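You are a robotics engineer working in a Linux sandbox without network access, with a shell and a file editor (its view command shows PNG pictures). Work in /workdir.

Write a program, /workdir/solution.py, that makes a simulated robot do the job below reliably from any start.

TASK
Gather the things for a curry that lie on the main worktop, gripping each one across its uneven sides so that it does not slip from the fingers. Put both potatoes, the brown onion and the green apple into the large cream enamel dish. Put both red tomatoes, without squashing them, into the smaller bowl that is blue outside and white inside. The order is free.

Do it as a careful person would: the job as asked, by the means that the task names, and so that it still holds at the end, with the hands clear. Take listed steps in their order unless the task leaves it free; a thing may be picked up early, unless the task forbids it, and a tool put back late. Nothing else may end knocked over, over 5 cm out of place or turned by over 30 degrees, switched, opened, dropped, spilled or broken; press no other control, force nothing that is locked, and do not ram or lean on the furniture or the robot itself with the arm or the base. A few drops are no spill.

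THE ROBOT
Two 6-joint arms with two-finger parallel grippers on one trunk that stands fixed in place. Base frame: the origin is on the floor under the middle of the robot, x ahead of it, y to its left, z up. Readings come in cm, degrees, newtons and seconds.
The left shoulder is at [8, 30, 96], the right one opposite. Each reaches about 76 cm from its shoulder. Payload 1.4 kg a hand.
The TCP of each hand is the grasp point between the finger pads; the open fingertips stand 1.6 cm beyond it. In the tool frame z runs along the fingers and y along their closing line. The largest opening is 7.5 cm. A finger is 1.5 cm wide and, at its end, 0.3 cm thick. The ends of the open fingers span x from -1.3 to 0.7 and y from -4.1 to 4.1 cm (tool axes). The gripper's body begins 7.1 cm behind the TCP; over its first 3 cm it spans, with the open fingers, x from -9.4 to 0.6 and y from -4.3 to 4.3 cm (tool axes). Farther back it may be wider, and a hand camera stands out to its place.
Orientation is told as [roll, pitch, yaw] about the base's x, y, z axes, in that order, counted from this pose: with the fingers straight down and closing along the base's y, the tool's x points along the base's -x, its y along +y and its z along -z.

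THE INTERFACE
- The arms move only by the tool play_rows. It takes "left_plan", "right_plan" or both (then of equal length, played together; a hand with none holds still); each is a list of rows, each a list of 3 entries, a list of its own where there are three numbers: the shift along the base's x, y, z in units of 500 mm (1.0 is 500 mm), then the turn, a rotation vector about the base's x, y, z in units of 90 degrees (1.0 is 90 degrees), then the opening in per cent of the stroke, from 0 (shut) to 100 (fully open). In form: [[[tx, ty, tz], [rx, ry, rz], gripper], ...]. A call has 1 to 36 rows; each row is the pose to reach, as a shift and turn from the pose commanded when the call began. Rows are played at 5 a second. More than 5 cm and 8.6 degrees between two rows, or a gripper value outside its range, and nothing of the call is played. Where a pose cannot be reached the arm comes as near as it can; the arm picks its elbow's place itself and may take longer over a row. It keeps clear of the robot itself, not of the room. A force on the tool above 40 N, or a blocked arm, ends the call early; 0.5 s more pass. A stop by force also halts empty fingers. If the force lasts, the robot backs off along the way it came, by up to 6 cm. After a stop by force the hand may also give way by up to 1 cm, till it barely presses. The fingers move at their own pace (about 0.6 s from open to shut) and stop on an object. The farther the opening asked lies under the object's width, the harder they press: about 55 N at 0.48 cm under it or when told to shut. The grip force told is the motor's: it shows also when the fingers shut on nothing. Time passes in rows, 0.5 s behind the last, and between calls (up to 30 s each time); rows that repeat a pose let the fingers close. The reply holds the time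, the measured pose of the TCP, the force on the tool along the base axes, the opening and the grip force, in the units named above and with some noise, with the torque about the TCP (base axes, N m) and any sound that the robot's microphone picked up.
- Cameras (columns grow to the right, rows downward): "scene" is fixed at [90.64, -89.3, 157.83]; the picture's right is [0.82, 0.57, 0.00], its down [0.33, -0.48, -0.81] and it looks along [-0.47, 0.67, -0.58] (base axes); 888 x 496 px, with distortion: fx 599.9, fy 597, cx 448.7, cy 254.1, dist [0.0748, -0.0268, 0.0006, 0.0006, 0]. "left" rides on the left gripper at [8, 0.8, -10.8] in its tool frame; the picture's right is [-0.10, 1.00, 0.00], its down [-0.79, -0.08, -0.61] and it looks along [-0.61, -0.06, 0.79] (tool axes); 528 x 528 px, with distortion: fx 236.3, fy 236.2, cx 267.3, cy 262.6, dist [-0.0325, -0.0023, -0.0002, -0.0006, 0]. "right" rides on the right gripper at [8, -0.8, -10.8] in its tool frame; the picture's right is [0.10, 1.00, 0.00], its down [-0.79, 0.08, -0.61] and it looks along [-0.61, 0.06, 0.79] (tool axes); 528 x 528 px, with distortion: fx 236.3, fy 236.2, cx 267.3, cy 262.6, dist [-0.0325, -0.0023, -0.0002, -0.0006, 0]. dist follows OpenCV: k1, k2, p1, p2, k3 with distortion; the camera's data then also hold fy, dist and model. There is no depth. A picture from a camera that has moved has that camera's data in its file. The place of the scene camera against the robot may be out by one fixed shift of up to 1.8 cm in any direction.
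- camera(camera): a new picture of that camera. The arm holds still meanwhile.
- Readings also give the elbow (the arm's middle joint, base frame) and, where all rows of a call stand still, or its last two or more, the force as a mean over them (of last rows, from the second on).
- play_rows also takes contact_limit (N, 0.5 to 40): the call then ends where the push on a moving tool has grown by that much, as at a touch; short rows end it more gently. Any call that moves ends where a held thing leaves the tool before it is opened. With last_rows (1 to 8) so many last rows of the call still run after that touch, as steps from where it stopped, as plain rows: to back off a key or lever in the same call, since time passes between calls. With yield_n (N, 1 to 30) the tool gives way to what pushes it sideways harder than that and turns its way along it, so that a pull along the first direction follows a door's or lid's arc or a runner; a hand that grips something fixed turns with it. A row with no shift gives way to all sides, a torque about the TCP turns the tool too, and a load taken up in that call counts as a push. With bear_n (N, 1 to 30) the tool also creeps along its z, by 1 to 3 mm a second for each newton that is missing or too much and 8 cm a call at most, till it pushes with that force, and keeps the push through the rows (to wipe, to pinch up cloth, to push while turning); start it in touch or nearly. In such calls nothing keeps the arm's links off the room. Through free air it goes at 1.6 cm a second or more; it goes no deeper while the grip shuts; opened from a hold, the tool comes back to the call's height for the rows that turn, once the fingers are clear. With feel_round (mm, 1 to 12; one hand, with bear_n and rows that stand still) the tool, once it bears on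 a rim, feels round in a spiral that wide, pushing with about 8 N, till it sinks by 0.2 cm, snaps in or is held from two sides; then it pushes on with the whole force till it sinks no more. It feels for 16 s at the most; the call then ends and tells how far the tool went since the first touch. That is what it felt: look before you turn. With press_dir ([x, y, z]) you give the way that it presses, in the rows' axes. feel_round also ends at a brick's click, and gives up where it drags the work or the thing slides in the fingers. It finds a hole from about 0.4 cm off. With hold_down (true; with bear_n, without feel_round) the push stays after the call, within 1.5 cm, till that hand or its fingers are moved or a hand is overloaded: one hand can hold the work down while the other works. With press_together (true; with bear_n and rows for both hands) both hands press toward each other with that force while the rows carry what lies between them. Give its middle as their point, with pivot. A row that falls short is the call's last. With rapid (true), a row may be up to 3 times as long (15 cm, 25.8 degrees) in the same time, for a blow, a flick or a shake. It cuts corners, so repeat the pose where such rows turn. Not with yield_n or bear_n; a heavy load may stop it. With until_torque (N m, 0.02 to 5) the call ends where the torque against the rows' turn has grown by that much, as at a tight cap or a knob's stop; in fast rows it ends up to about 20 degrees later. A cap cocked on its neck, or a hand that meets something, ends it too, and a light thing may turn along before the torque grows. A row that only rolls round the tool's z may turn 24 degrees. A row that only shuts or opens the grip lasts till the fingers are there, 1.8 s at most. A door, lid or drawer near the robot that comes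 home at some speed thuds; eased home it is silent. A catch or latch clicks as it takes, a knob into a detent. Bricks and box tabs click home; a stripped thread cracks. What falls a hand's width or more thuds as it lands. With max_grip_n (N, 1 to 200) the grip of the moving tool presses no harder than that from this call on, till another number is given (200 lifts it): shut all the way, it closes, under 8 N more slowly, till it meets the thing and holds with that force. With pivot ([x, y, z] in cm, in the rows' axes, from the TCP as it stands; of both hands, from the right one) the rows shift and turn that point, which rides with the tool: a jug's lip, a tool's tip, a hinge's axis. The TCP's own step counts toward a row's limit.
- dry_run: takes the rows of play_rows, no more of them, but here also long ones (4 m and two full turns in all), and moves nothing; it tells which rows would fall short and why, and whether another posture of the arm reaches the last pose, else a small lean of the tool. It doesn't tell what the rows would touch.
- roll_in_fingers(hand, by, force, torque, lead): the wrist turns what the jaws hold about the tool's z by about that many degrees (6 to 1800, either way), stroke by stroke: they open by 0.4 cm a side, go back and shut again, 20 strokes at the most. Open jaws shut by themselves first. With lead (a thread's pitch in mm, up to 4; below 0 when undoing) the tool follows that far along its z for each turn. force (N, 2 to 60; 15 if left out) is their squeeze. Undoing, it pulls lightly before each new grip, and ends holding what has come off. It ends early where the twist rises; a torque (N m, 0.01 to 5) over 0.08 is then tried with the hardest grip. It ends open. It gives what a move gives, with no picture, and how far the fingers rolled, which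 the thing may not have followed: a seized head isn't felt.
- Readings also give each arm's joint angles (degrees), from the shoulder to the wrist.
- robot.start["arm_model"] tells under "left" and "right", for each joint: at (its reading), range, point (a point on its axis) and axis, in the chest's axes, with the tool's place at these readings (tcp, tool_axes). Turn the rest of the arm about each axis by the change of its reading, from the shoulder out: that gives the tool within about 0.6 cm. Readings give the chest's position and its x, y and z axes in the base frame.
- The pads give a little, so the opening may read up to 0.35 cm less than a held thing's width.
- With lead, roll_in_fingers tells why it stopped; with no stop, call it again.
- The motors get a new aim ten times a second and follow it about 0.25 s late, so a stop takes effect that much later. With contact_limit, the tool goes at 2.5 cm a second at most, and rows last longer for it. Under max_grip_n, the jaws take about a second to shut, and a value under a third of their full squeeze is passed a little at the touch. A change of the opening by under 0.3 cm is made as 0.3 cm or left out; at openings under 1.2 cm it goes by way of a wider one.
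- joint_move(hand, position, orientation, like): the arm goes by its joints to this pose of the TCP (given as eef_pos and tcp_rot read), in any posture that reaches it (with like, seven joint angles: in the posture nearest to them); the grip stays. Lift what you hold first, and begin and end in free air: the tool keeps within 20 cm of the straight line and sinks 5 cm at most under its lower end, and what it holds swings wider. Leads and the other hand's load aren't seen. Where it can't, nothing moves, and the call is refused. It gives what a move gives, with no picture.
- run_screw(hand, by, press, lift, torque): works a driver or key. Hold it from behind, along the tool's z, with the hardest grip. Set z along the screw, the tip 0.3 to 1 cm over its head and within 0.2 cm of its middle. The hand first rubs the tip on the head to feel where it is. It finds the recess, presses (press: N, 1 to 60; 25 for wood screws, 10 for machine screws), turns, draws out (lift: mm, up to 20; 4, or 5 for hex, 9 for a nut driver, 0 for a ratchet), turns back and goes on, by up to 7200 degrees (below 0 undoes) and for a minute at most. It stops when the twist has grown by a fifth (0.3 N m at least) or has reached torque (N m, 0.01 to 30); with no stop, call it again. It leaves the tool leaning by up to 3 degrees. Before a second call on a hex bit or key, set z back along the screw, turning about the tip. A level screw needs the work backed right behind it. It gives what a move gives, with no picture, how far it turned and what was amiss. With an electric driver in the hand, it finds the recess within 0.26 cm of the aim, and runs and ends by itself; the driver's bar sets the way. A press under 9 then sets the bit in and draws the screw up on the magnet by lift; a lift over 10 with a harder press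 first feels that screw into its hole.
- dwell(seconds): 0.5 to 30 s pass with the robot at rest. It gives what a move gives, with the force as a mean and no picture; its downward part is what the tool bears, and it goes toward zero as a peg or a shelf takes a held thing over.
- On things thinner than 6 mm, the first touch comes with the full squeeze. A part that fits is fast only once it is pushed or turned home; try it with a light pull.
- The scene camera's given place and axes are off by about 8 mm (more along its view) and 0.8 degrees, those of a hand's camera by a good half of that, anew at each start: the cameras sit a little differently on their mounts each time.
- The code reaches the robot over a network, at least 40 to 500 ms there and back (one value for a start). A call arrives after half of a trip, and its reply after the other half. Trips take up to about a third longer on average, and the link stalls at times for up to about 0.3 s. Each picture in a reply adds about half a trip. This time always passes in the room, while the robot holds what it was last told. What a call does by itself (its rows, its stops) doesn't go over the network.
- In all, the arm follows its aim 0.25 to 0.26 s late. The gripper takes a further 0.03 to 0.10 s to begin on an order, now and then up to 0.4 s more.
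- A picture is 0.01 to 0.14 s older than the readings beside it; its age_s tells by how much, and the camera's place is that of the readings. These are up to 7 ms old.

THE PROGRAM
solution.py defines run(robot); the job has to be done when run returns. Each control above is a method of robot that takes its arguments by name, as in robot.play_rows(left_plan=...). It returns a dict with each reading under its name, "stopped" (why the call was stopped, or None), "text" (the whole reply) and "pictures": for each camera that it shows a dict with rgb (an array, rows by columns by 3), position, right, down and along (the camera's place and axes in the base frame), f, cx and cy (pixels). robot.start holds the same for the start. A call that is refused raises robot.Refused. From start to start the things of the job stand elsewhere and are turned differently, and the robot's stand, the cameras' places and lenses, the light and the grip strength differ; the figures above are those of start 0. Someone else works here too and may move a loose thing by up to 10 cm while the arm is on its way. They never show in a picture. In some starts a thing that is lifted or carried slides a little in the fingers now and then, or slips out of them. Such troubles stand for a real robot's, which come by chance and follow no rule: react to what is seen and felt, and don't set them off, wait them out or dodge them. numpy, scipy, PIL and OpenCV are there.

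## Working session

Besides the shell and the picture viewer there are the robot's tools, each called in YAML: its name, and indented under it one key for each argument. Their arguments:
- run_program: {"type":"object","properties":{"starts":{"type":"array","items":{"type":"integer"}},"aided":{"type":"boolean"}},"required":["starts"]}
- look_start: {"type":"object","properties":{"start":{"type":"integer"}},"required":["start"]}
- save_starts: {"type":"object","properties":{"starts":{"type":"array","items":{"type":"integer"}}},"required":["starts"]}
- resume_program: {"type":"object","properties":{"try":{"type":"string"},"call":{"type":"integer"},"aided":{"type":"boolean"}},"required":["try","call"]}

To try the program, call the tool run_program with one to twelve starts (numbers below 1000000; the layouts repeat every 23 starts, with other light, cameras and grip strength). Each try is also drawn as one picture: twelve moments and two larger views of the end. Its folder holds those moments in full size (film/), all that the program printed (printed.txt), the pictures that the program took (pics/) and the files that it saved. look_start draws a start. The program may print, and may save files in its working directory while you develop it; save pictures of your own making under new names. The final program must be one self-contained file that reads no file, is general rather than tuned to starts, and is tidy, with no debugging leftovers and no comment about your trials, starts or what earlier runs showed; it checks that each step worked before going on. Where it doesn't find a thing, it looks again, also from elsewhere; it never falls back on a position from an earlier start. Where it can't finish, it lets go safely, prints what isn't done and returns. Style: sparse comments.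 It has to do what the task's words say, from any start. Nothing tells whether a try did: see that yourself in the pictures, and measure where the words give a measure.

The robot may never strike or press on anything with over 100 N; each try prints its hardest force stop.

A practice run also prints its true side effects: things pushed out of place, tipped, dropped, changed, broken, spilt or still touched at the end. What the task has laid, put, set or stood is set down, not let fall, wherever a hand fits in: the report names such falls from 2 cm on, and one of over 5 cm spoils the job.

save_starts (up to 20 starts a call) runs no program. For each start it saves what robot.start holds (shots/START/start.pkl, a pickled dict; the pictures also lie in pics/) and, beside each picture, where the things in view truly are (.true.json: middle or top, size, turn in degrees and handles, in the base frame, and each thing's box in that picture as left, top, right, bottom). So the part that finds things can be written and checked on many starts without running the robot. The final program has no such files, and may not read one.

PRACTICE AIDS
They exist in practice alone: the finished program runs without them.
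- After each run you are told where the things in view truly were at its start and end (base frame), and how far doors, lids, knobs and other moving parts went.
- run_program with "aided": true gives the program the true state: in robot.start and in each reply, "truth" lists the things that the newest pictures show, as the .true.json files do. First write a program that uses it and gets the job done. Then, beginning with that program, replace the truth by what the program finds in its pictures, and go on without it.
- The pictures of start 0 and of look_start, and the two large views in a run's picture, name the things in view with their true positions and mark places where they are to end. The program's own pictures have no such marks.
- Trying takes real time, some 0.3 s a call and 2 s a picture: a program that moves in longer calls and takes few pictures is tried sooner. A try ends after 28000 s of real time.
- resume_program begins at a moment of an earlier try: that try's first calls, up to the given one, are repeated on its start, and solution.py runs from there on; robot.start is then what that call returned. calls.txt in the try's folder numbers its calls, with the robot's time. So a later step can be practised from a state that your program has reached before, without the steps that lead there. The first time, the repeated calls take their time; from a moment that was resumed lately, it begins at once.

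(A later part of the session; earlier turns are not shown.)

View /workdir/pics/m8.png

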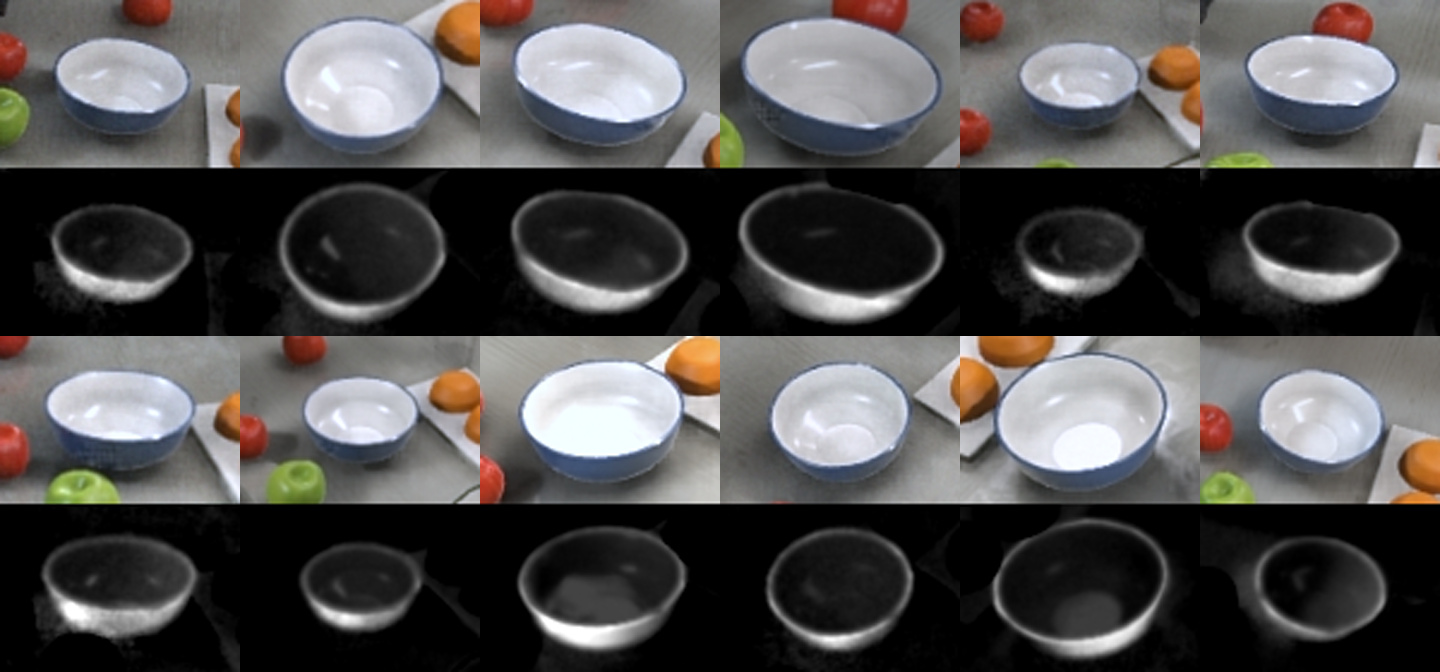

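```bash
cd /workdir && ls -la . parts dev runs && cat parts/p1.py parts/p2.py
```

```text
.:
total 40
drwxr-xr-x  8 agent agent 4096 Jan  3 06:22 .
drwxr-xr-x 22 root  root  4096 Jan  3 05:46 ..
drwxr-xr-x  2 agent agent 4096 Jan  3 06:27 dev
drwxr-xr-x  2 agent agent 4096 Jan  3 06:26 parts
drwxr-xr-x  2 agent agent 4096 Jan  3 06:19 pics
drwxr-xr-x  7 agent agent 4096 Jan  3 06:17 runs
drwxr-xr-x 40 agent agent 4096 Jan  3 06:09 shots
-rw-r--r--  1 agent agent 4625 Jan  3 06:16 solution.py
drwxr-xr-x  3 agent agent 4096 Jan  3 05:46 start0

dev:
total 928
drwxr-xr-x 2 agent agent   4096 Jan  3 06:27 .
drwxr-xr-x 8 agent agent   4096 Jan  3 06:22 ..
-rw-r--r-- 1 agent agent   1859 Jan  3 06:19 ba.py
-rw-r--r-- 1 agent agent   1717 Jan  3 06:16 base.py
-rw-r--r-- 1 agent agent 882089 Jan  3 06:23 err.pkl
-rw-r--r-- 1 agent agent   4057 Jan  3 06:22 err.py
-rw-r--r-- 1 agent agent   1056 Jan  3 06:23 err2.py
-rw-r--r-- 1 agent agent   1221 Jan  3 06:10 exp1.py
-rw-r--r-- 1 agent agent   1028 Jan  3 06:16 exp2.py
-rw-r--r-- 1 agent agent   2275 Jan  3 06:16 exp_common.py
-rw-r--r-- 1 agent agent   3865 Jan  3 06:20 fing.py
-rw-r--r-- 1 agent agent    942 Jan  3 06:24 fric.py
-rw-r--r-- 1 agent agent    900 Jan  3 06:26 lib.py
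-rw-r--r-- 1 agent agent    779 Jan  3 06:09 mont.py
-rw-r--r-- 1 agent agent   2013 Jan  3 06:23 ov.py
-rw-r--r-- 1 agent agent    827 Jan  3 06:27 t2.py
-rw-r--r-- 1 agent agent    443 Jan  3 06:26 t_scene.py

parts:
total 56
drwxr-xr-x 2 agent agent 4096 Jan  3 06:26 .
drwxr-xr-x 8 agent agent 4096 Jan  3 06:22 ..
-rw-r--r-- 1 agent agent 2987 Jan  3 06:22 p1.py
-rw-r--r-- 1 agent agent 6845 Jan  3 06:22 p2.py
-rw-r--r-- 1 agent agent 8268 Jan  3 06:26 p3.py
-rw-r--r-- 1 agent agent 9726 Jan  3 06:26 p4.py
-rw-r--r-- 1 agent agent 8806 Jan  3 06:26 p5.py

runs:
total 28
drwxr-xr-x 7 agent agent 4096 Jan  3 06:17 .
drwxr-xr-x 8 agent agent 4096 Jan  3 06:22 ..
drwxr-xr-x 4 agent agent 4096 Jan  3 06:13 003_start0
drwxr-xr-x 4 agent agent 4096 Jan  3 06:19 004_start12
drwxr-xr-x 4 agent agent 4096 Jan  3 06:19 004_start22
drwxr-xr-x 4 agent agent 4096 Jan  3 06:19 004_start3
drwxr-xr-x 4 agent agent 4096 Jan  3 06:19 004_start4
"""Put the potatoes, onion and apple into the enamel dish and the tomatoes into the blue bowl.

Lengths are in cm and angles in degrees, in the base frame unless said otherwise.
"""
import itertools

import cv2
import numpy as np
from scipy.ndimage import gaussian_filter1d, map_coordinates
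from scipy.optimize import least_squares
from scipy.spatial.transform import Rotation

WORKTOP = 90.0
SIDE = {"left": 1.0, "right": -1.0}
DOWN = np.diag([-1.0, 1.0, -1.0])
UP = np.array([0.0, 0.0, 1.0])

UPPER_ARM, FOREARM, WRIST_LINK, ELBOW_ZERO = 26.4, 25.22, 7.39, 13.76
WRIST_IN_TOOL = np.array([-4.37, 0.0, -16.65])


# ---------------------------------------------------------------- geometry

def rot(vector):
    return Rotation.from_rotvec(vector, degrees=True).as_matrix()


def about(axis, angle):
    return rot(np.multiply.outer(angle, np.eye(3)[axis]))


def turn_between(a, b):
    return Rotation.from_matrix(b @ a.T).as_rotvec(degrees=True)


def length(v):
    return np.linalg.norm(v, axis=-1)


def unit(v):
    return v / (length(v)[..., None] + 1e-12)


def arm_base(hand):
    return np.array([6.0, 30.0 * SIDE[hand], 96.0])


def tool_axes(heading, tilt, roll):
    """Fingers leaning by tilt from straight down toward heading, then rolled about themselves."""
    return about(2, heading) @ about(1, -np.asarray(tilt)) @ about(2, roll) @ DOWN


def joints_for(hand, p, axes):
    """Joint angles for one pose or many, and the distance from shoulder to wrist they need."""
    w = p + axes @ WRIST_IN_TOOL - arm_base(hand)
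    swing = np.degrees(np.arctan2(w[..., 1], w[..., 0]))
    local = about(2, -swing) @ axes
    lean = np.arctan2(local[..., 0, 2], -local[..., 2, 2])
    out = length(w[..., :2]) - 2 - WRIST_LINK * np.sin(lean)
    up = w[..., 2] + WRIST_LINK * np.cos(lean)
    span = np.hypot(out, up)
    bend = np.arccos(np.clip((span**2 - UPPER_ARM**2 - FOREARM**2) / (2 * UPPER_ARM * FOREARM), -1, 1))
    shoulder = np.arctan2(out, up) - np.arctan2(FOREARM * np.sin(bend), UPPER_ARM + FOREARM * np.cos(bend))
    elbow = bend + np.radians(ELBOW_ZERO)
    q = [np.radians(swing), shoulder, elbow, np.pi - lean - shoulder - elbow,
         np.arcsin(np.clip(local[..., 1, 2], -1, 1)), np.arctan2(-local[..., 1, 0], local[..., 1, 1])]
    return np.degrees(np.stack(q, -1)), span


def pose_for(hand, q):
    upper, fore, lean = np.radians([q[1], q[1] + q[2] - ELBOW_ZERO, 180 - q[1] - q[2] - q[3]])
    out = 2 + UPPER_ARM * np.sin(upper) + FOREARM * np.sin(fore) + WRIST_LINK * np.sin(lean)
    up = UPPER_ARM * np.cos(upper) + FOREARM * np.cos(fore) - WRIST_LINK * np.cos(lean)
    swing = about(2, q[0])
    axes = swing @ about(1, -np.degrees(lean)) @ about(0, q[4]) @ about(2, q[5]) @ DOWN
    return arm_base(hand) + swing @ [out, 0, up] - axes @ WRIST_IN_TOOL, axes


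def read_pose(reply, hand):
    axes = Rotation.from_euler("xyz", reply[hand + "_tcp_rot"], degrees=True).as_matrix() @ DOWN
    return np.array(reply[hand + "_eef_pos"], float), axes


# ---------------------------------------------------------------- pictures

# Outline of a finger as its camera sees it, in tool axes, with y counted from the pad.
FINGER_OUTLINE = np.array([[-4.38, 0.18, -2.78], [-0.56, -0.03, 1.41], [0.7, 0.03, 1.59], [0.65, 0.23, 1.74],
                           [0.64, 0.75, -1.14], [0.65, 2.39, -5.05], [0.64, 2.57, -6.13]])


def sample(image, uv):
    return map_coordinates(image, [uv[..., 1], uv[..., 0]], order=1, mode="nearest")


def steepest_fall(image, uv, normals, reach):
    """Along each normal, the place where the image falls most, and by how much."""
    line = uv[:, None] + np.arange(-reach, reach + 0.01, 0.2)[:, None] * normals[:, None]
    step = 1.2 * normals[:, None]
    fall = gaussian_filter1d(sample(image, line - step) - sample(image, line + step), 2, axis=1, mode="nearest")
    return line[np.arange(len(uv)), fall.argmax(1)], fall.max(1)


class View:
    """A picture together with the pose of its camera."""

    def __init__(self, picture):
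        self.rgb = np.asarray(picture["rgb"], np.float32)
        self.size = np.array(self.rgb.shape[1::-1])
        self.focal = np.array([picture["f"], picture.get("fy", picture["f"])])
        self.middle = np.array([picture["cx"], picture["cy"]])
        self.dist = np.array(picture.get("dist", np.zeros(5)), float)
        self.origin = np.array(picture["position"], float)
        self.axes = Rotation.from_matrix(np.stack([picture[k] for k in ("right", "down", "along")], 1)).as_matrix()
        self.free = np.ones(self.rgb.shape[:2], np.float32)

    def project(self, points):
        c = (points - self.origin) @ self.axes
        xy = c[..., :2] / np.maximum(c[..., 2:], 0.45 * length(c[..., :2])[..., None] + 1e-6)
        x, y = xy[..., 0], xy[..., 1]
        r2 = x * x + y * y
        k1, k2, p1, p2, k3 = self.dist
        radial = 1 + r2 * (k1 + r2 * (k2 + r2 * k3))
        bent = [x * radial + 2 * p1 * x * y + p2 * (r2 + 2 * x * x),
                y * radial + 2 * p2 * x * y + p1 * (r2 + 2 * y * y)]
        return np.stack(bent, -1) * self.focal + self.middle

    def rays(self, uv):
        flat = ((uv - self.middle) / self.focal).reshape(-1, 1, 2)
        xy = cv2.undistortPoints(flat, np.eye(3), self.dist).reshape(-1, 2)
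        return unit(np.c_[xy, np.ones(len(xy))]) @ self.axes.T

    def tangents(self, uv, normals):
        """Rays through outline points, and the outward normals of the planes that touch there."""
        rays = self.rays(uv)
        return rays, unit(np.cross(rays, self.rays(uv + normals[:, ::-1] * [1, -1])))

    def shows(self, uv):
        return ((uv > 3) & (uv < self.size - 4)).all(-1) & (sample(self.free, uv) > 0.5)

    def hide(self, points):
        hull = cv2.convexHull(self.project(points).round().astype(np.int32))
        cv2.fillConvexPoly(self.free, hull, 0)
        cv2.polylines(self.free, [hull], True, 0, 5)

    def chroma(self):
        logs = np.log(cv2.GaussianBlur(self.rgb, (0, 0), 1.0) + 4)
        return logs[..., 0] - logs[..., 1], logs[..., 1] - logs[..., 2]

    def worktop_colours(self):
        uv = self.project(np.array([[x, y, WORKTOP] for x in range(50, 70) for y in range(-55, 50)], float))
        colours = np.stack([sample(c, uv[self.shows(uv)]) for c in self.chroma()], 1)
        return colours[length(colours - [0.03, 0.11]) < 0.25]

    def balance(self, worktop_colour):
        """Make the worktop grey, so that colours mean the same in any light."""
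        self.rgb = self.rgb * np.exp([-worktop_colour[0], 0, worktop_colour[1]]).astype(np.float32)
        self.red, self.yellow = self.chroma()
        self.hue = np.degrees(np.arctan2(self.yellow, self.red))

    def mask(self, kind):
        red, hue = self.red, self.hue
        if kind == "tomato":
            found = (red > 0.4) & (hue > -10) & (hue < 35)
        elif kind == "apple":
            found = (self.yellow > 0.3) & (hue > 96) & (hue < 120)
        elif kind == "onion":
            found = (red > 0.28) & (red < 0.55) & (hue > 35) & (hue < 60)
        else:
            found = (red > 0.1) & (red < 0.28) & (hue > 40) & (hue < 74)
        return cv2.morphologyEx(found.astype(np.uint8), cv2.MORPH_OPEN, np.ones((5, 5), np.uint8))

    def outlines(self, kind, mask):
        """For each patch of the kind's colour, the sharp parts of its outline and their normals."""
        r, g, b = cv2.split(cv2.GaussianBlur(self.rgb, (0, 0), 0.8))
        strength = 2 * g - b - r if kind == "apple" else r - g
        for contour in cv2.findContours(mask, cv2.RETR_EXTERNAL, cv2.CHAIN_APPROX_NONE)[0]:
            if len(contour) < 30:
                continue
            uv = contour[:, 0].astype(float)
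            for reach in (3.0, 1.6):
                along = unit(gaussian_filter1d(uv, 2 + len(uv) / 150, axis=0, order=1, mode="wrap"))
                normals = along[:, ::-1] * [-1, 1]
                uv, fall = steepest_fall(strength, gaussian_filter1d(uv, 1, axis=0, mode="wrap"), normals, reach)
            good = (fall > 0.4 * sample(strength, uv - 3 * normals)) & self.shows(uv)
            if good.sum() >= 20:
                yield uv[good], normals[good]


def calibrate_mount(views, p, axes, opening):
    """Pose of a hand's camera in tool axes, from the outline of the open fingers; p, axes go with the last view."""
    view = views[-1]
    origin, facing = axes.T @ (view.origin - p), axes.T @ view.axes
    dark = -np.mean([np.log(v.rgb.max(2) + 12) for v in views], 0)
    counts = (10, 3, 1, 5, 10, 3)
    at = np.concatenate([i + (np.arange(n) + 0.5) / n for i, n in enumerate(counts)])

    def fingers(ahead):
        def finger(s):
            return np.stack([np.interp(s, np.arange(7), c) for c in (FINGER_OUTLINE + [0, opening / 2, 0]).T], 1)
        return np.r_[finger(at + ahead), finger(at - ahead) * [1, -1, 1]]

    points, next_points = fingers(0), fingers(0.01)

    def outline(error):
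        view.origin, view.axes = origin + error[:3], rot(error[3:]) @ facing
        uv = view.project(points)
        return uv, unit(view.project(next_points) - uv)[:, ::-1] * [1, -1]

    _, normals = outline(np.zeros(6))
    shifts = np.array(list(itertools.product(np.arange(-2, 2.1, 0.2), repeat=3)))
    uv = view.project(points - shifts[:, None])
    soft = cv2.GaussianBlur(dark, (0, 0), 2)
    contrast = np.minimum(sample(soft, uv - 3 * normals) - sample(soft, uv + 3 * normals), 0.6).mean(1)
    error = np.r_[shifts[contrast.argmax()], 0, 0, 0]
    for reach in (6, 4, 2):
        uv, normals = outline(error)
        edge, fall = steepest_fall(-np.exp(-dark), uv, normals, reach)
        error = least_squares(lambda e: np.r_[((outline(e)[0] - edge) * normals).sum(1) * (fall > 8), e[3:]],
                              error, loss="soft_l1", f_scale=0.5).x
    outline(error)
    return view.origin, view.axes
```

```bash
cd /workdir && cat parts/p3.py parts/p4.py
```

```text
# ---------------------------------------------------------------- finding things

# Half length, width and height, and the height of the middle over what it lies on.
PRODUCE = {"potato": ((3.99, 2.85, 2.12), 1.95), "onion": ((3.27, 3.27, 2.6), 2.4),
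           "apple": ((3.46, 3.46, 3.17), 3.1), "tomato": ((3.08, 3.08, 2.58), 2.4)}
# Wall from the middle of the bottom to the rim, as (radius, height).
VESSELS = {"dish": np.array([[0, 0.2], [5.6, 0.2], [8.0, 1.9], [9.75, 4.35], [10.84, 7.5]]),
           "bowl": np.array([[0, 0.25], [3.1, 0.25], [5.15, 1.55], [6.4, 3.45], [7.2, 5.5]])}
HALF_WALL = 0.18


def extent(kind, normals):
    """How far a piece of produce reaches from its middle along normals given in its own axes."""
    return length(normals * PRODUCE[kind][0])


class Sighting:
    """Offset of a thing from the camera, then its yaw (produce) or the lean of its rim (vessels)."""

    def __init__(self, kind, values, spread, coverage, sure):
        self.kind, self.values, self.spread, self.coverage, self.sure = kind, values, spread, coverage, sure


def coverage_of(normals, offset):
    """Share of the directions round the line of sight in which the outline was seen."""
    across = unit(np.cross(offset, normals[0]))
    angles = np.arctan2(normals @ across, normals @ np.cross(across, unit(offset)))
    return len(np.unique(np.floor(angles / np.pi * 9) % 18)) / 18


def consensus(normals, extents, tolerance, plausible):
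    """Offset that the most tangent planes agree on, and which row of extents it used."""
    rng = np.random.default_rng(0)
    picks = rng.integers(len(normals), size=(500, 3))
    rows = rng.integers(len(extents), size=500)
    offsets = np.linalg.solve(normals[picks] + 1e-9 * np.eye(3), -extents[rows[:, None], picks][..., None])[..., 0]
    misses = (offsets @ normals.T + extents[rows]) / tolerance
    scores = np.maximum(1 - misses**2, 0).sum(1) * plausible(offsets)
    best = scores.argmax()
    return (offsets[best], rows[best]) if scores[best] >= 8 else (None, None)


def refine(misses, values, slack, tolerance):
    """Robust fit near values; gives the values, the inliers and their mean information."""
    fit = least_squares(lambda v: np.r_[misses(v) / tolerance, 0.5 * (v - values) / slack],
                        values, loss="cauchy", f_scale=0.7, x_scale=slack, max_nfev=25)
    inliers = np.abs(misses(fit.x)) < 1.3 * tolerance
    slopes = np.stack([(misses(fit.x + step) - misses(fit.x))[inliers] for step in np.eye(len(values)) * 1e-3], 1) * 1e3
    return fit.x, inliers, slopes.T @ slopes / max(1, inliers.sum())


def fit_produce(view, kind, rays, normals, plausible, attitude=np.eye(3), yaws=None):
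    """Fit one piece to an outline; gives the sighting and the outline points it accounts for."""
    if yaws is None:
        yaws = np.arange(0.0, 180, 12) if kind == "potato" else np.zeros(1)
    sight = unit(rays.mean(0))
    offset, row = consensus(normals, extent(kind, normals @ about(2, yaws) @ attitude), 0.25,
                            lambda c: plausible(c) & (unit(c) @ sight > 0.8))
    if offset is None:
        return None, None
    near = length(np.cross(rays, offset)) < extent(kind, normals @ about(2, yaws[row]) @ attitude) + 0.8
    pixel = length(offset) / view.focal[0]
    slack = np.array([20, 20, 20, 25.0])

    def misses(v):
        return normals[near] @ v[:3] + extent(kind, normals[near] @ about(2, v[3]) @ attitude)

    values, inliers, information = refine(misses, np.r_[offset, yaws[row]], slack, 0.16 + 0.4 * pixel)
    if inliers.sum() < 12:
        return None, None
    offset = values[:3]
    coverage = min(coverage_of(normals[near][inliers], offset), inliers.sum() * pixel / 14)
    if coverage < 0.3 or not plausible(offset):
        return None, None
    spread = np.linalg.inv(information * 7 * coverage / (0.1**2 + (0.4 * pixel)**2) + np.diag(slack**-2))
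    spread[:3, :3] += np.outer(offset, offset) * (0.015**2 + (0.1 * pixel)**2) + 0.07**2 * np.eye(3)
    used = length(np.cross(rays, offset)) < PRODUCE[kind][0][1]
    used[np.flatnonzero(near)[inliers]] = True
    return Sighting(kind, values, spread, coverage, coverage >= 0.5), used


def find_produce(view, kind, plausible, **shape):
    mask = view.mask(kind)
    found = []
    for uv, normals in view.outlines(kind, mask):
        rays, planes = view.tangents(uv, normals)
        here = []
        while len(rays) >= 20 and len(here) < 2:
            sighting, used = fit_produce(view, kind, rays, planes, plausible, **shape)
            if sighting is None:
                break
            here.append(sighting)
            rays, planes = rays[~used], planes[~used]
        for sighting in here:
            rays = rays[length(np.cross(rays, sighting.values[:3])) > PRODUCE[kind][0][0] + 0.8]
        for sighting in here:
            sighting.sure &= len(rays) < 0.3 * len(uv)
        found += here
    return found


def ring(radius, count):
    angles = np.linspace(0, 2 * np.pi, count, endpoint=False)
    return radius * np.c_[np.cos(angles), np.sin(angles), np.zeros(count)]


def search_rim(view, kind):
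    """Middle of the best ring of rim colour round a white inside, anywhere on the worktop."""
    radius, height = VESSELS[kind][-1]
    r, _, b = cv2.split(np.log(cv2.GaussianBlur(view.rgb, (0, 0), 0.6) + 8))
    kernel = np.ones((5, 5), np.uint8)
    line = cv2.morphologyEx(r, cv2.MORPH_BLACKHAT, np.ones((9, 9), np.uint8)) if kind == "dish" else b - r - 0.1
    line, darkest = cv2.dilate(line, kernel), cv2.erode(r, kernel)
    white = np.where(np.hypot(view.red, view.yellow) < 0.18, r, 0)
    middles = np.array([[x, y, WORKTOP + height] for x in np.arange(44, 86, 0.7) for y in np.arange(-60, 55, 0.7)])
    middles = middles[view.shows(view.project(middles))]
    if not len(middles):
        return None
    on = view.project(middles[:, None] + ring(radius, 28))
    inside = view.project(middles[:, None] + ring(radius - 1.1, 28))
    evidence = np.minimum(sample(line, on), sample(white, inside) - sample(darkest, on))
    scores = (np.clip(evidence / 0.3, 0, 1) * view.shows(on)).mean(1)
    return middles[scores.argmax()] if scores.max() > 0.5 else None


def fit_rim(view, kind, middle, doubt):
    """Fit the edge between a vessel's white inside and its dark rim, near the given middle."""
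    radius = VESSELS[kind][-1, 0]
    values, slack = np.r_[middle - view.origin, 0, 0], np.array([5, 5, 5, 0.05, 0.05])
    pixel = length(values[:3]) / view.focal[0]
    tolerance = 0.08 + 0.5 * pixel
    produce = ((view.red > 0.12) | (view.yellow > 0.5)).astype(np.float32)
    for stage, reach in enumerate((doubt, 0.5, 0.25)):
        circle = ring(radius - HALF_WALL, 90)
        circle[:, 2] = -circle[:, :2] @ values[3:]
        uv = view.project(view.origin + values[:3] + circle)
        normals = unit(np.roll(uv, -1, 0) - np.roll(uv, 1, 0))[:, ::-1] * [-1, 1]
        edge, fall = steepest_fall(view.rgb[..., 0], uv, normals, 1.5 + reach / pixel)
        open_to_view = view.shows(uv) & (sample(produce, uv - 3 * normals) < 0.5)
        good = open_to_view & view.shows(edge) & (fall > 15) & (sample(produce, edge + 1.5 * normals) < 0.5)
        if good.sum() < 22:
            return None
        planes = view.tangents(edge[good], normals[good])[1]

        def misses(v):
            return planes @ v[:3] + radius * length(np.cross(planes, unit(np.r_[v[3:], 1]))) - HALF_WALL

        if stage == 0:
            offset, _ = consensus(planes, misses(np.zeros(5))[None], 2 * tolerance,
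                                  lambda c: length(c - values[:3]) < 1.5 * doubt + 0.03 * length(values[:3]))
            if offset is None:
                return None
            values[:3] = offset
        values, inliers, information = refine(misses, values, slack, tolerance)
    coverage = inliers.sum() / 90
    if coverage < 0.25 or inliers.sum() < 0.55 * open_to_view.sum():
        return None
    spread = np.linalg.inv(information * 12 * coverage / (0.06**2 + (0.5 * pixel)**2) + np.diag(slack**-2))
    spread[:3, :3] += np.outer(values[:3], values[:3]) * (0.005**2 + (0.4 * pixel / radius)**2) + 0.07**2 * np.eye(3)
    spread[3:, 3:] += 0.005**2 * np.eye(2)
    return Sighting(kind, values, spread, coverage, coverage >= 0.55)


# ---------------------------------------------------------------- what is where

class Belief:
    """One Kalman filter over the errors of arms and cameras and the places of all things."""

    def __init__(self):
        self.mean, self.cov = np.zeros(0), np.zeros((0, 0))

    def add(self, mean, cov):
        count = len(mean)
        slots = len(self.mean) + np.arange(count)
        self.mean, self.cov = np.pad(self.mean, (0, count)), np.pad(self.cov, (0, count))
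        self.reset(slots, mean, cov)
        return slots

    def reset(self, slots, mean, cov):
        self.fade(slots, 0.0, cov)
        self.mean[slots] = mean

    def fade(self, slots, keep, noise):
        self.mean[slots] *= keep
        self.cov[slots] *= keep
        self.cov[:, slots] *= keep
        self.cov[np.ix_(slots, slots)] += noise

    def surprise(self, miss, slopes, spread):
        return miss @ np.linalg.solve(slopes @ self.cov @ slopes.T + spread, miss)

    def update(self, miss, slopes, spread):
        gain = self.cov @ slopes.T @ np.linalg.inv(slopes @ self.cov @ slopes.T + spread)
        self.mean = self.mean + gain @ miss
        rest = np.eye(len(self.mean)) - gain @ slopes
        self.cov = rest @ self.cov @ rest.T + gain @ spread @ gain.T


def variances(*deviations):
    return np.diag(np.square(deviations, dtype=float))


class Thing:
    """Produce (place: its middle) or a vessel (place: the middle of its rim)."""

    def __init__(self, belief, kind, goal=None):
        self.belief, self.kind, self.goal = belief, kind, goal
        self.slots = belief.add(np.zeros(4), np.eye(4))
        self.known = self.seen = self.held = False
        self.tries = 0

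    @property
    def place(self):
        return self.belief.mean[self.slots[:3]]

    @property
    def attitude(self):
        return about(2, self.belief.mean[self.slots[3]])

    def expect(self, place, yaw, doubt, height_doubt):
        self.belief.reset(self.slots, np.r_[place, yaw], variances(doubt, doubt, height_doubt, 60))
        self.known, self.seen = True, False

    def surrounds(self, point):
        return self.known and length((point - self.place)[:2]) < VESSELS[self.kind][-1, 0] - 1.5

    @property
    def done(self):
        return self.known and self.goal.surrounds(self.place) and self.place[2] < self.goal.place[2] + 1


class SceneCamera:
    name = "scene"

    def __init__(self, belief, picture):
        self.belief = belief
        self.slots = belief.add(np.zeros(6), variances(1.3, 1.3, 1.3, 0.8, 0.8, 0.8))
        self.given = View(picture)
        self.white = np.median(self.given.worktop_colours(), 0)

    def camera_pose(self, error):
        return self.given.origin + error[:3], rot(error[3:]) @ self.given.axes

    def view(self, picture):
        return View(picture)


class World:
    def __init__(self, belief):
        self.belief = belief
        self.dish, self.bowl = self.vessels = [Thing(belief, "dish"), Thing(belief, "bowl")]
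        self.produce = [Thing(belief, kind, self.dish) for kind in ("potato", "potato", "onion", "apple")]
        self.produce += [Thing(belief, "tomato", self.bowl) for _ in range(2)]

    def obstacles(self, but=None):
        return [t for t in self.vessels + self.produce if t.known and t is not but]

    def observe(self, camera, view):
        """Work a picture into the belief and give the things that it showed."""
        view.balance(camera.white)
        for thing in self.obstacles():
            drift = 0.03 if thing in self.vessels else 0.08
            self.belief.fade(thing.slots, 1.0, variances(drift, drift, 0, 2))
        slopes = self.aim(camera, view)
        doubt = np.sqrt(np.diag(slopes @ self.belief.cov @ slopes.T))
        sightings = [s for kind in PRODUCE for s in find_produce(view, kind, self.lying(kind, view.origin, doubt))]
        shown = self.absorb(camera, view, sightings, [t for t in self.produce if not t.held])
        for vessel in self.vessels:
            slopes = self.aim(camera, view)
            if view.origin[2] > WORKTOP + VESSELS[vessel.kind][-1, 1] + 3:
                shown += self.observe_vessel(camera, view, vessel, np.sqrt(np.diag(slopes @ self.belief.cov @ slopes.T)))
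        self.aim(camera, view)
        return shown

    def observe_vessel(self, camera, view, vessel, doubt):
        sighting = None
        if vessel.known:
            offset = vessel.place - view.origin
            if -unit(offset)[2] < 0.22:
                return []
            sighting = fit_rim(view, vessel.kind, vessel.place, min(3, 0.9 + 2 * doubt[3:].max() * length(offset)))
        if not (sighting and sighting.sure) and view.origin[2] > WORKTOP + 22:
            middle = search_rim(view, vessel.kind)
            elsewhere = None if middle is None else fit_rim(view, vessel.kind, middle, 1.0)
            sighting = elsewhere if elsewhere and elsewhere.sure else sighting
        return self.absorb(camera, view, [sighting], [vessel]) if sighting else []

    def pose_slopes(self, camera):
        """The camera's pose, and how it shifts and turns (radians) with each entry of the belief."""
        error = self.belief.mean[camera.slots]
        origin, axes = camera.camera_pose(error)
        slopes = np.zeros((6, len(self.belief.mean)))
        for slot, step in zip(camera.slots, np.eye(len(error)) * 0.01):
            moved, turned = camera.camera_pose(error + step)
            slopes[:, slot] = np.r_[moved - origin, np.radians(turn_between(axes, turned))] * 100
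        return origin, axes, slopes

    def aim(self, camera, view):
        view.origin, view.axes, slopes = self.pose_slopes(camera)
        return slopes

    def lying(self, kind, origin, doubt):
        """Test for offsets from the camera at which such a piece can lie, on the worktop or in a vessel."""
        def plausible(offsets):
            places = origin + offsets
            above = places[..., 2] - WORKTOP - PRODUCE[kind][1]
            allowed = 0.8 + 3 * doubt[2] + 3 * doubt[3:5].max() * length(offsets) + 0.09 * np.abs(offsets[..., 2])
            heap = sum(5.0 * (length((places - v.place)[..., :2]) < VESSELS[v.kind][-1, 0])
                       for v in self.vessels if v.known)
            within = (np.abs(places[..., 0] - 61) < 25) & (np.abs(places[..., 1]) < 80)
            return within & (above > -allowed) & (above < allowed + heap)
        return plausible

    def compare(self, view, pose, sighting, thing):
        origin, axes, pose_slopes = pose
        back = view.axes @ axes.T
        slopes = np.zeros((len(sighting.values), len(self.belief.mean)))
        slopes[:3] = np.cross(thing.place - origin, pose_slopes[3:].T).T - pose_slopes[:3]
        slopes[np.arange(3), thing.slots[:3]] = 1
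        spread = sighting.spread
        if thing in self.vessels:
            slopes[3:] = np.cross(UP, pose_slopes[3:].T).T[:2]
            rest = sighting.values[3:] - (back @ UP)[:2]
        else:
            slopes[3, thing.slots[3]] = 1
            rest = (sighting.values[3] - self.belief.mean[thing.slots[3]] + 90) % 180 - 90
            # Seen from low down, a potato looks the same when mirrored about the line of sight.
            if thing.kind != "potato" or (abs(rest) > 20 and -unit(sighting.values[:3])[2] < 0.5):
                rest, slopes[3] = 0.0, 0.0
                spread = spread + variances(0, 0, 0, 1000)
            if any(v.surrounds(thing.place) for v in self.vessels):
                spread = 6 * spread + variances(0.2, 0.2, 0.2, 15)
        return np.r_[sighting.values[:3] - back @ (thing.place - origin), rest], slopes, spread

    def absorb(self, camera, view, sightings, things):
        """Match sightings to things where they are expected; clear ones left over are things found anew."""
        shown = []
        while sightings:
            pose = self.pose_slopes(camera)
            pairs = [(s, t) for s in sightings for t in things if t.kind == s.kind and t not in shown]
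            rated = [(self.belief.surprise(*self.compare(view, pose, s, t)), s, t) for s, t in pairs if t.known]
            rated = [(surprise - 15 * s.coverage, s, t) for surprise, s, t in rated if surprise < 25]
            if rated:
                _, sighting, thing = min(rated, key=lambda r: r[0])
            else:
                sighting = max(sightings, key=lambda s: s.coverage)
                thing = self.relocate(view, pose, sighting, [t for s, t in pairs if s is sighting], shown)
            sightings.remove(sighting)
            if thing:
                self.belief.update(*self.compare(view, pose, sighting, thing))
                thing.seen = True
                shown.append(thing)
        return shown

    def relocate(self, view, pose, sighting, candidates, shown):
        if not (sighting.sure and candidates):
            return None
        origin, axes, _ = pose
        offset = axes @ view.axes.T @ sighting.values[:3]
        is_vessel = sighting.kind in VESSELS
        height = WORKTOP + (VESSELS[sighting.kind][-1, 1] if is_vessel else PRODUCE[sighting.kind][1])
        place = origin + offset
        place += sighting.spread[:3, 2] / (sighting.spread[2, 2] + 0.5) * (height - place[2])
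        if any(length(t.place - place) < 3.5 for t in shown):
            return None
        thing = min(candidates, key=lambda t: length(t.place - place) if t.known else 4.0)
        if thing.known and length(thing.place - place) > 16:
            return None
        if not is_vessel and any(v.surrounds(place) for v in self.vessels):
            thing.expect(np.r_[place[:2], height + 1.2], sighting.values[3], 10, 1.2)
        else:
            thing.expect(np.r_[place[:2], height], sighting.values[3], 10, 0.08)
        return thing
```

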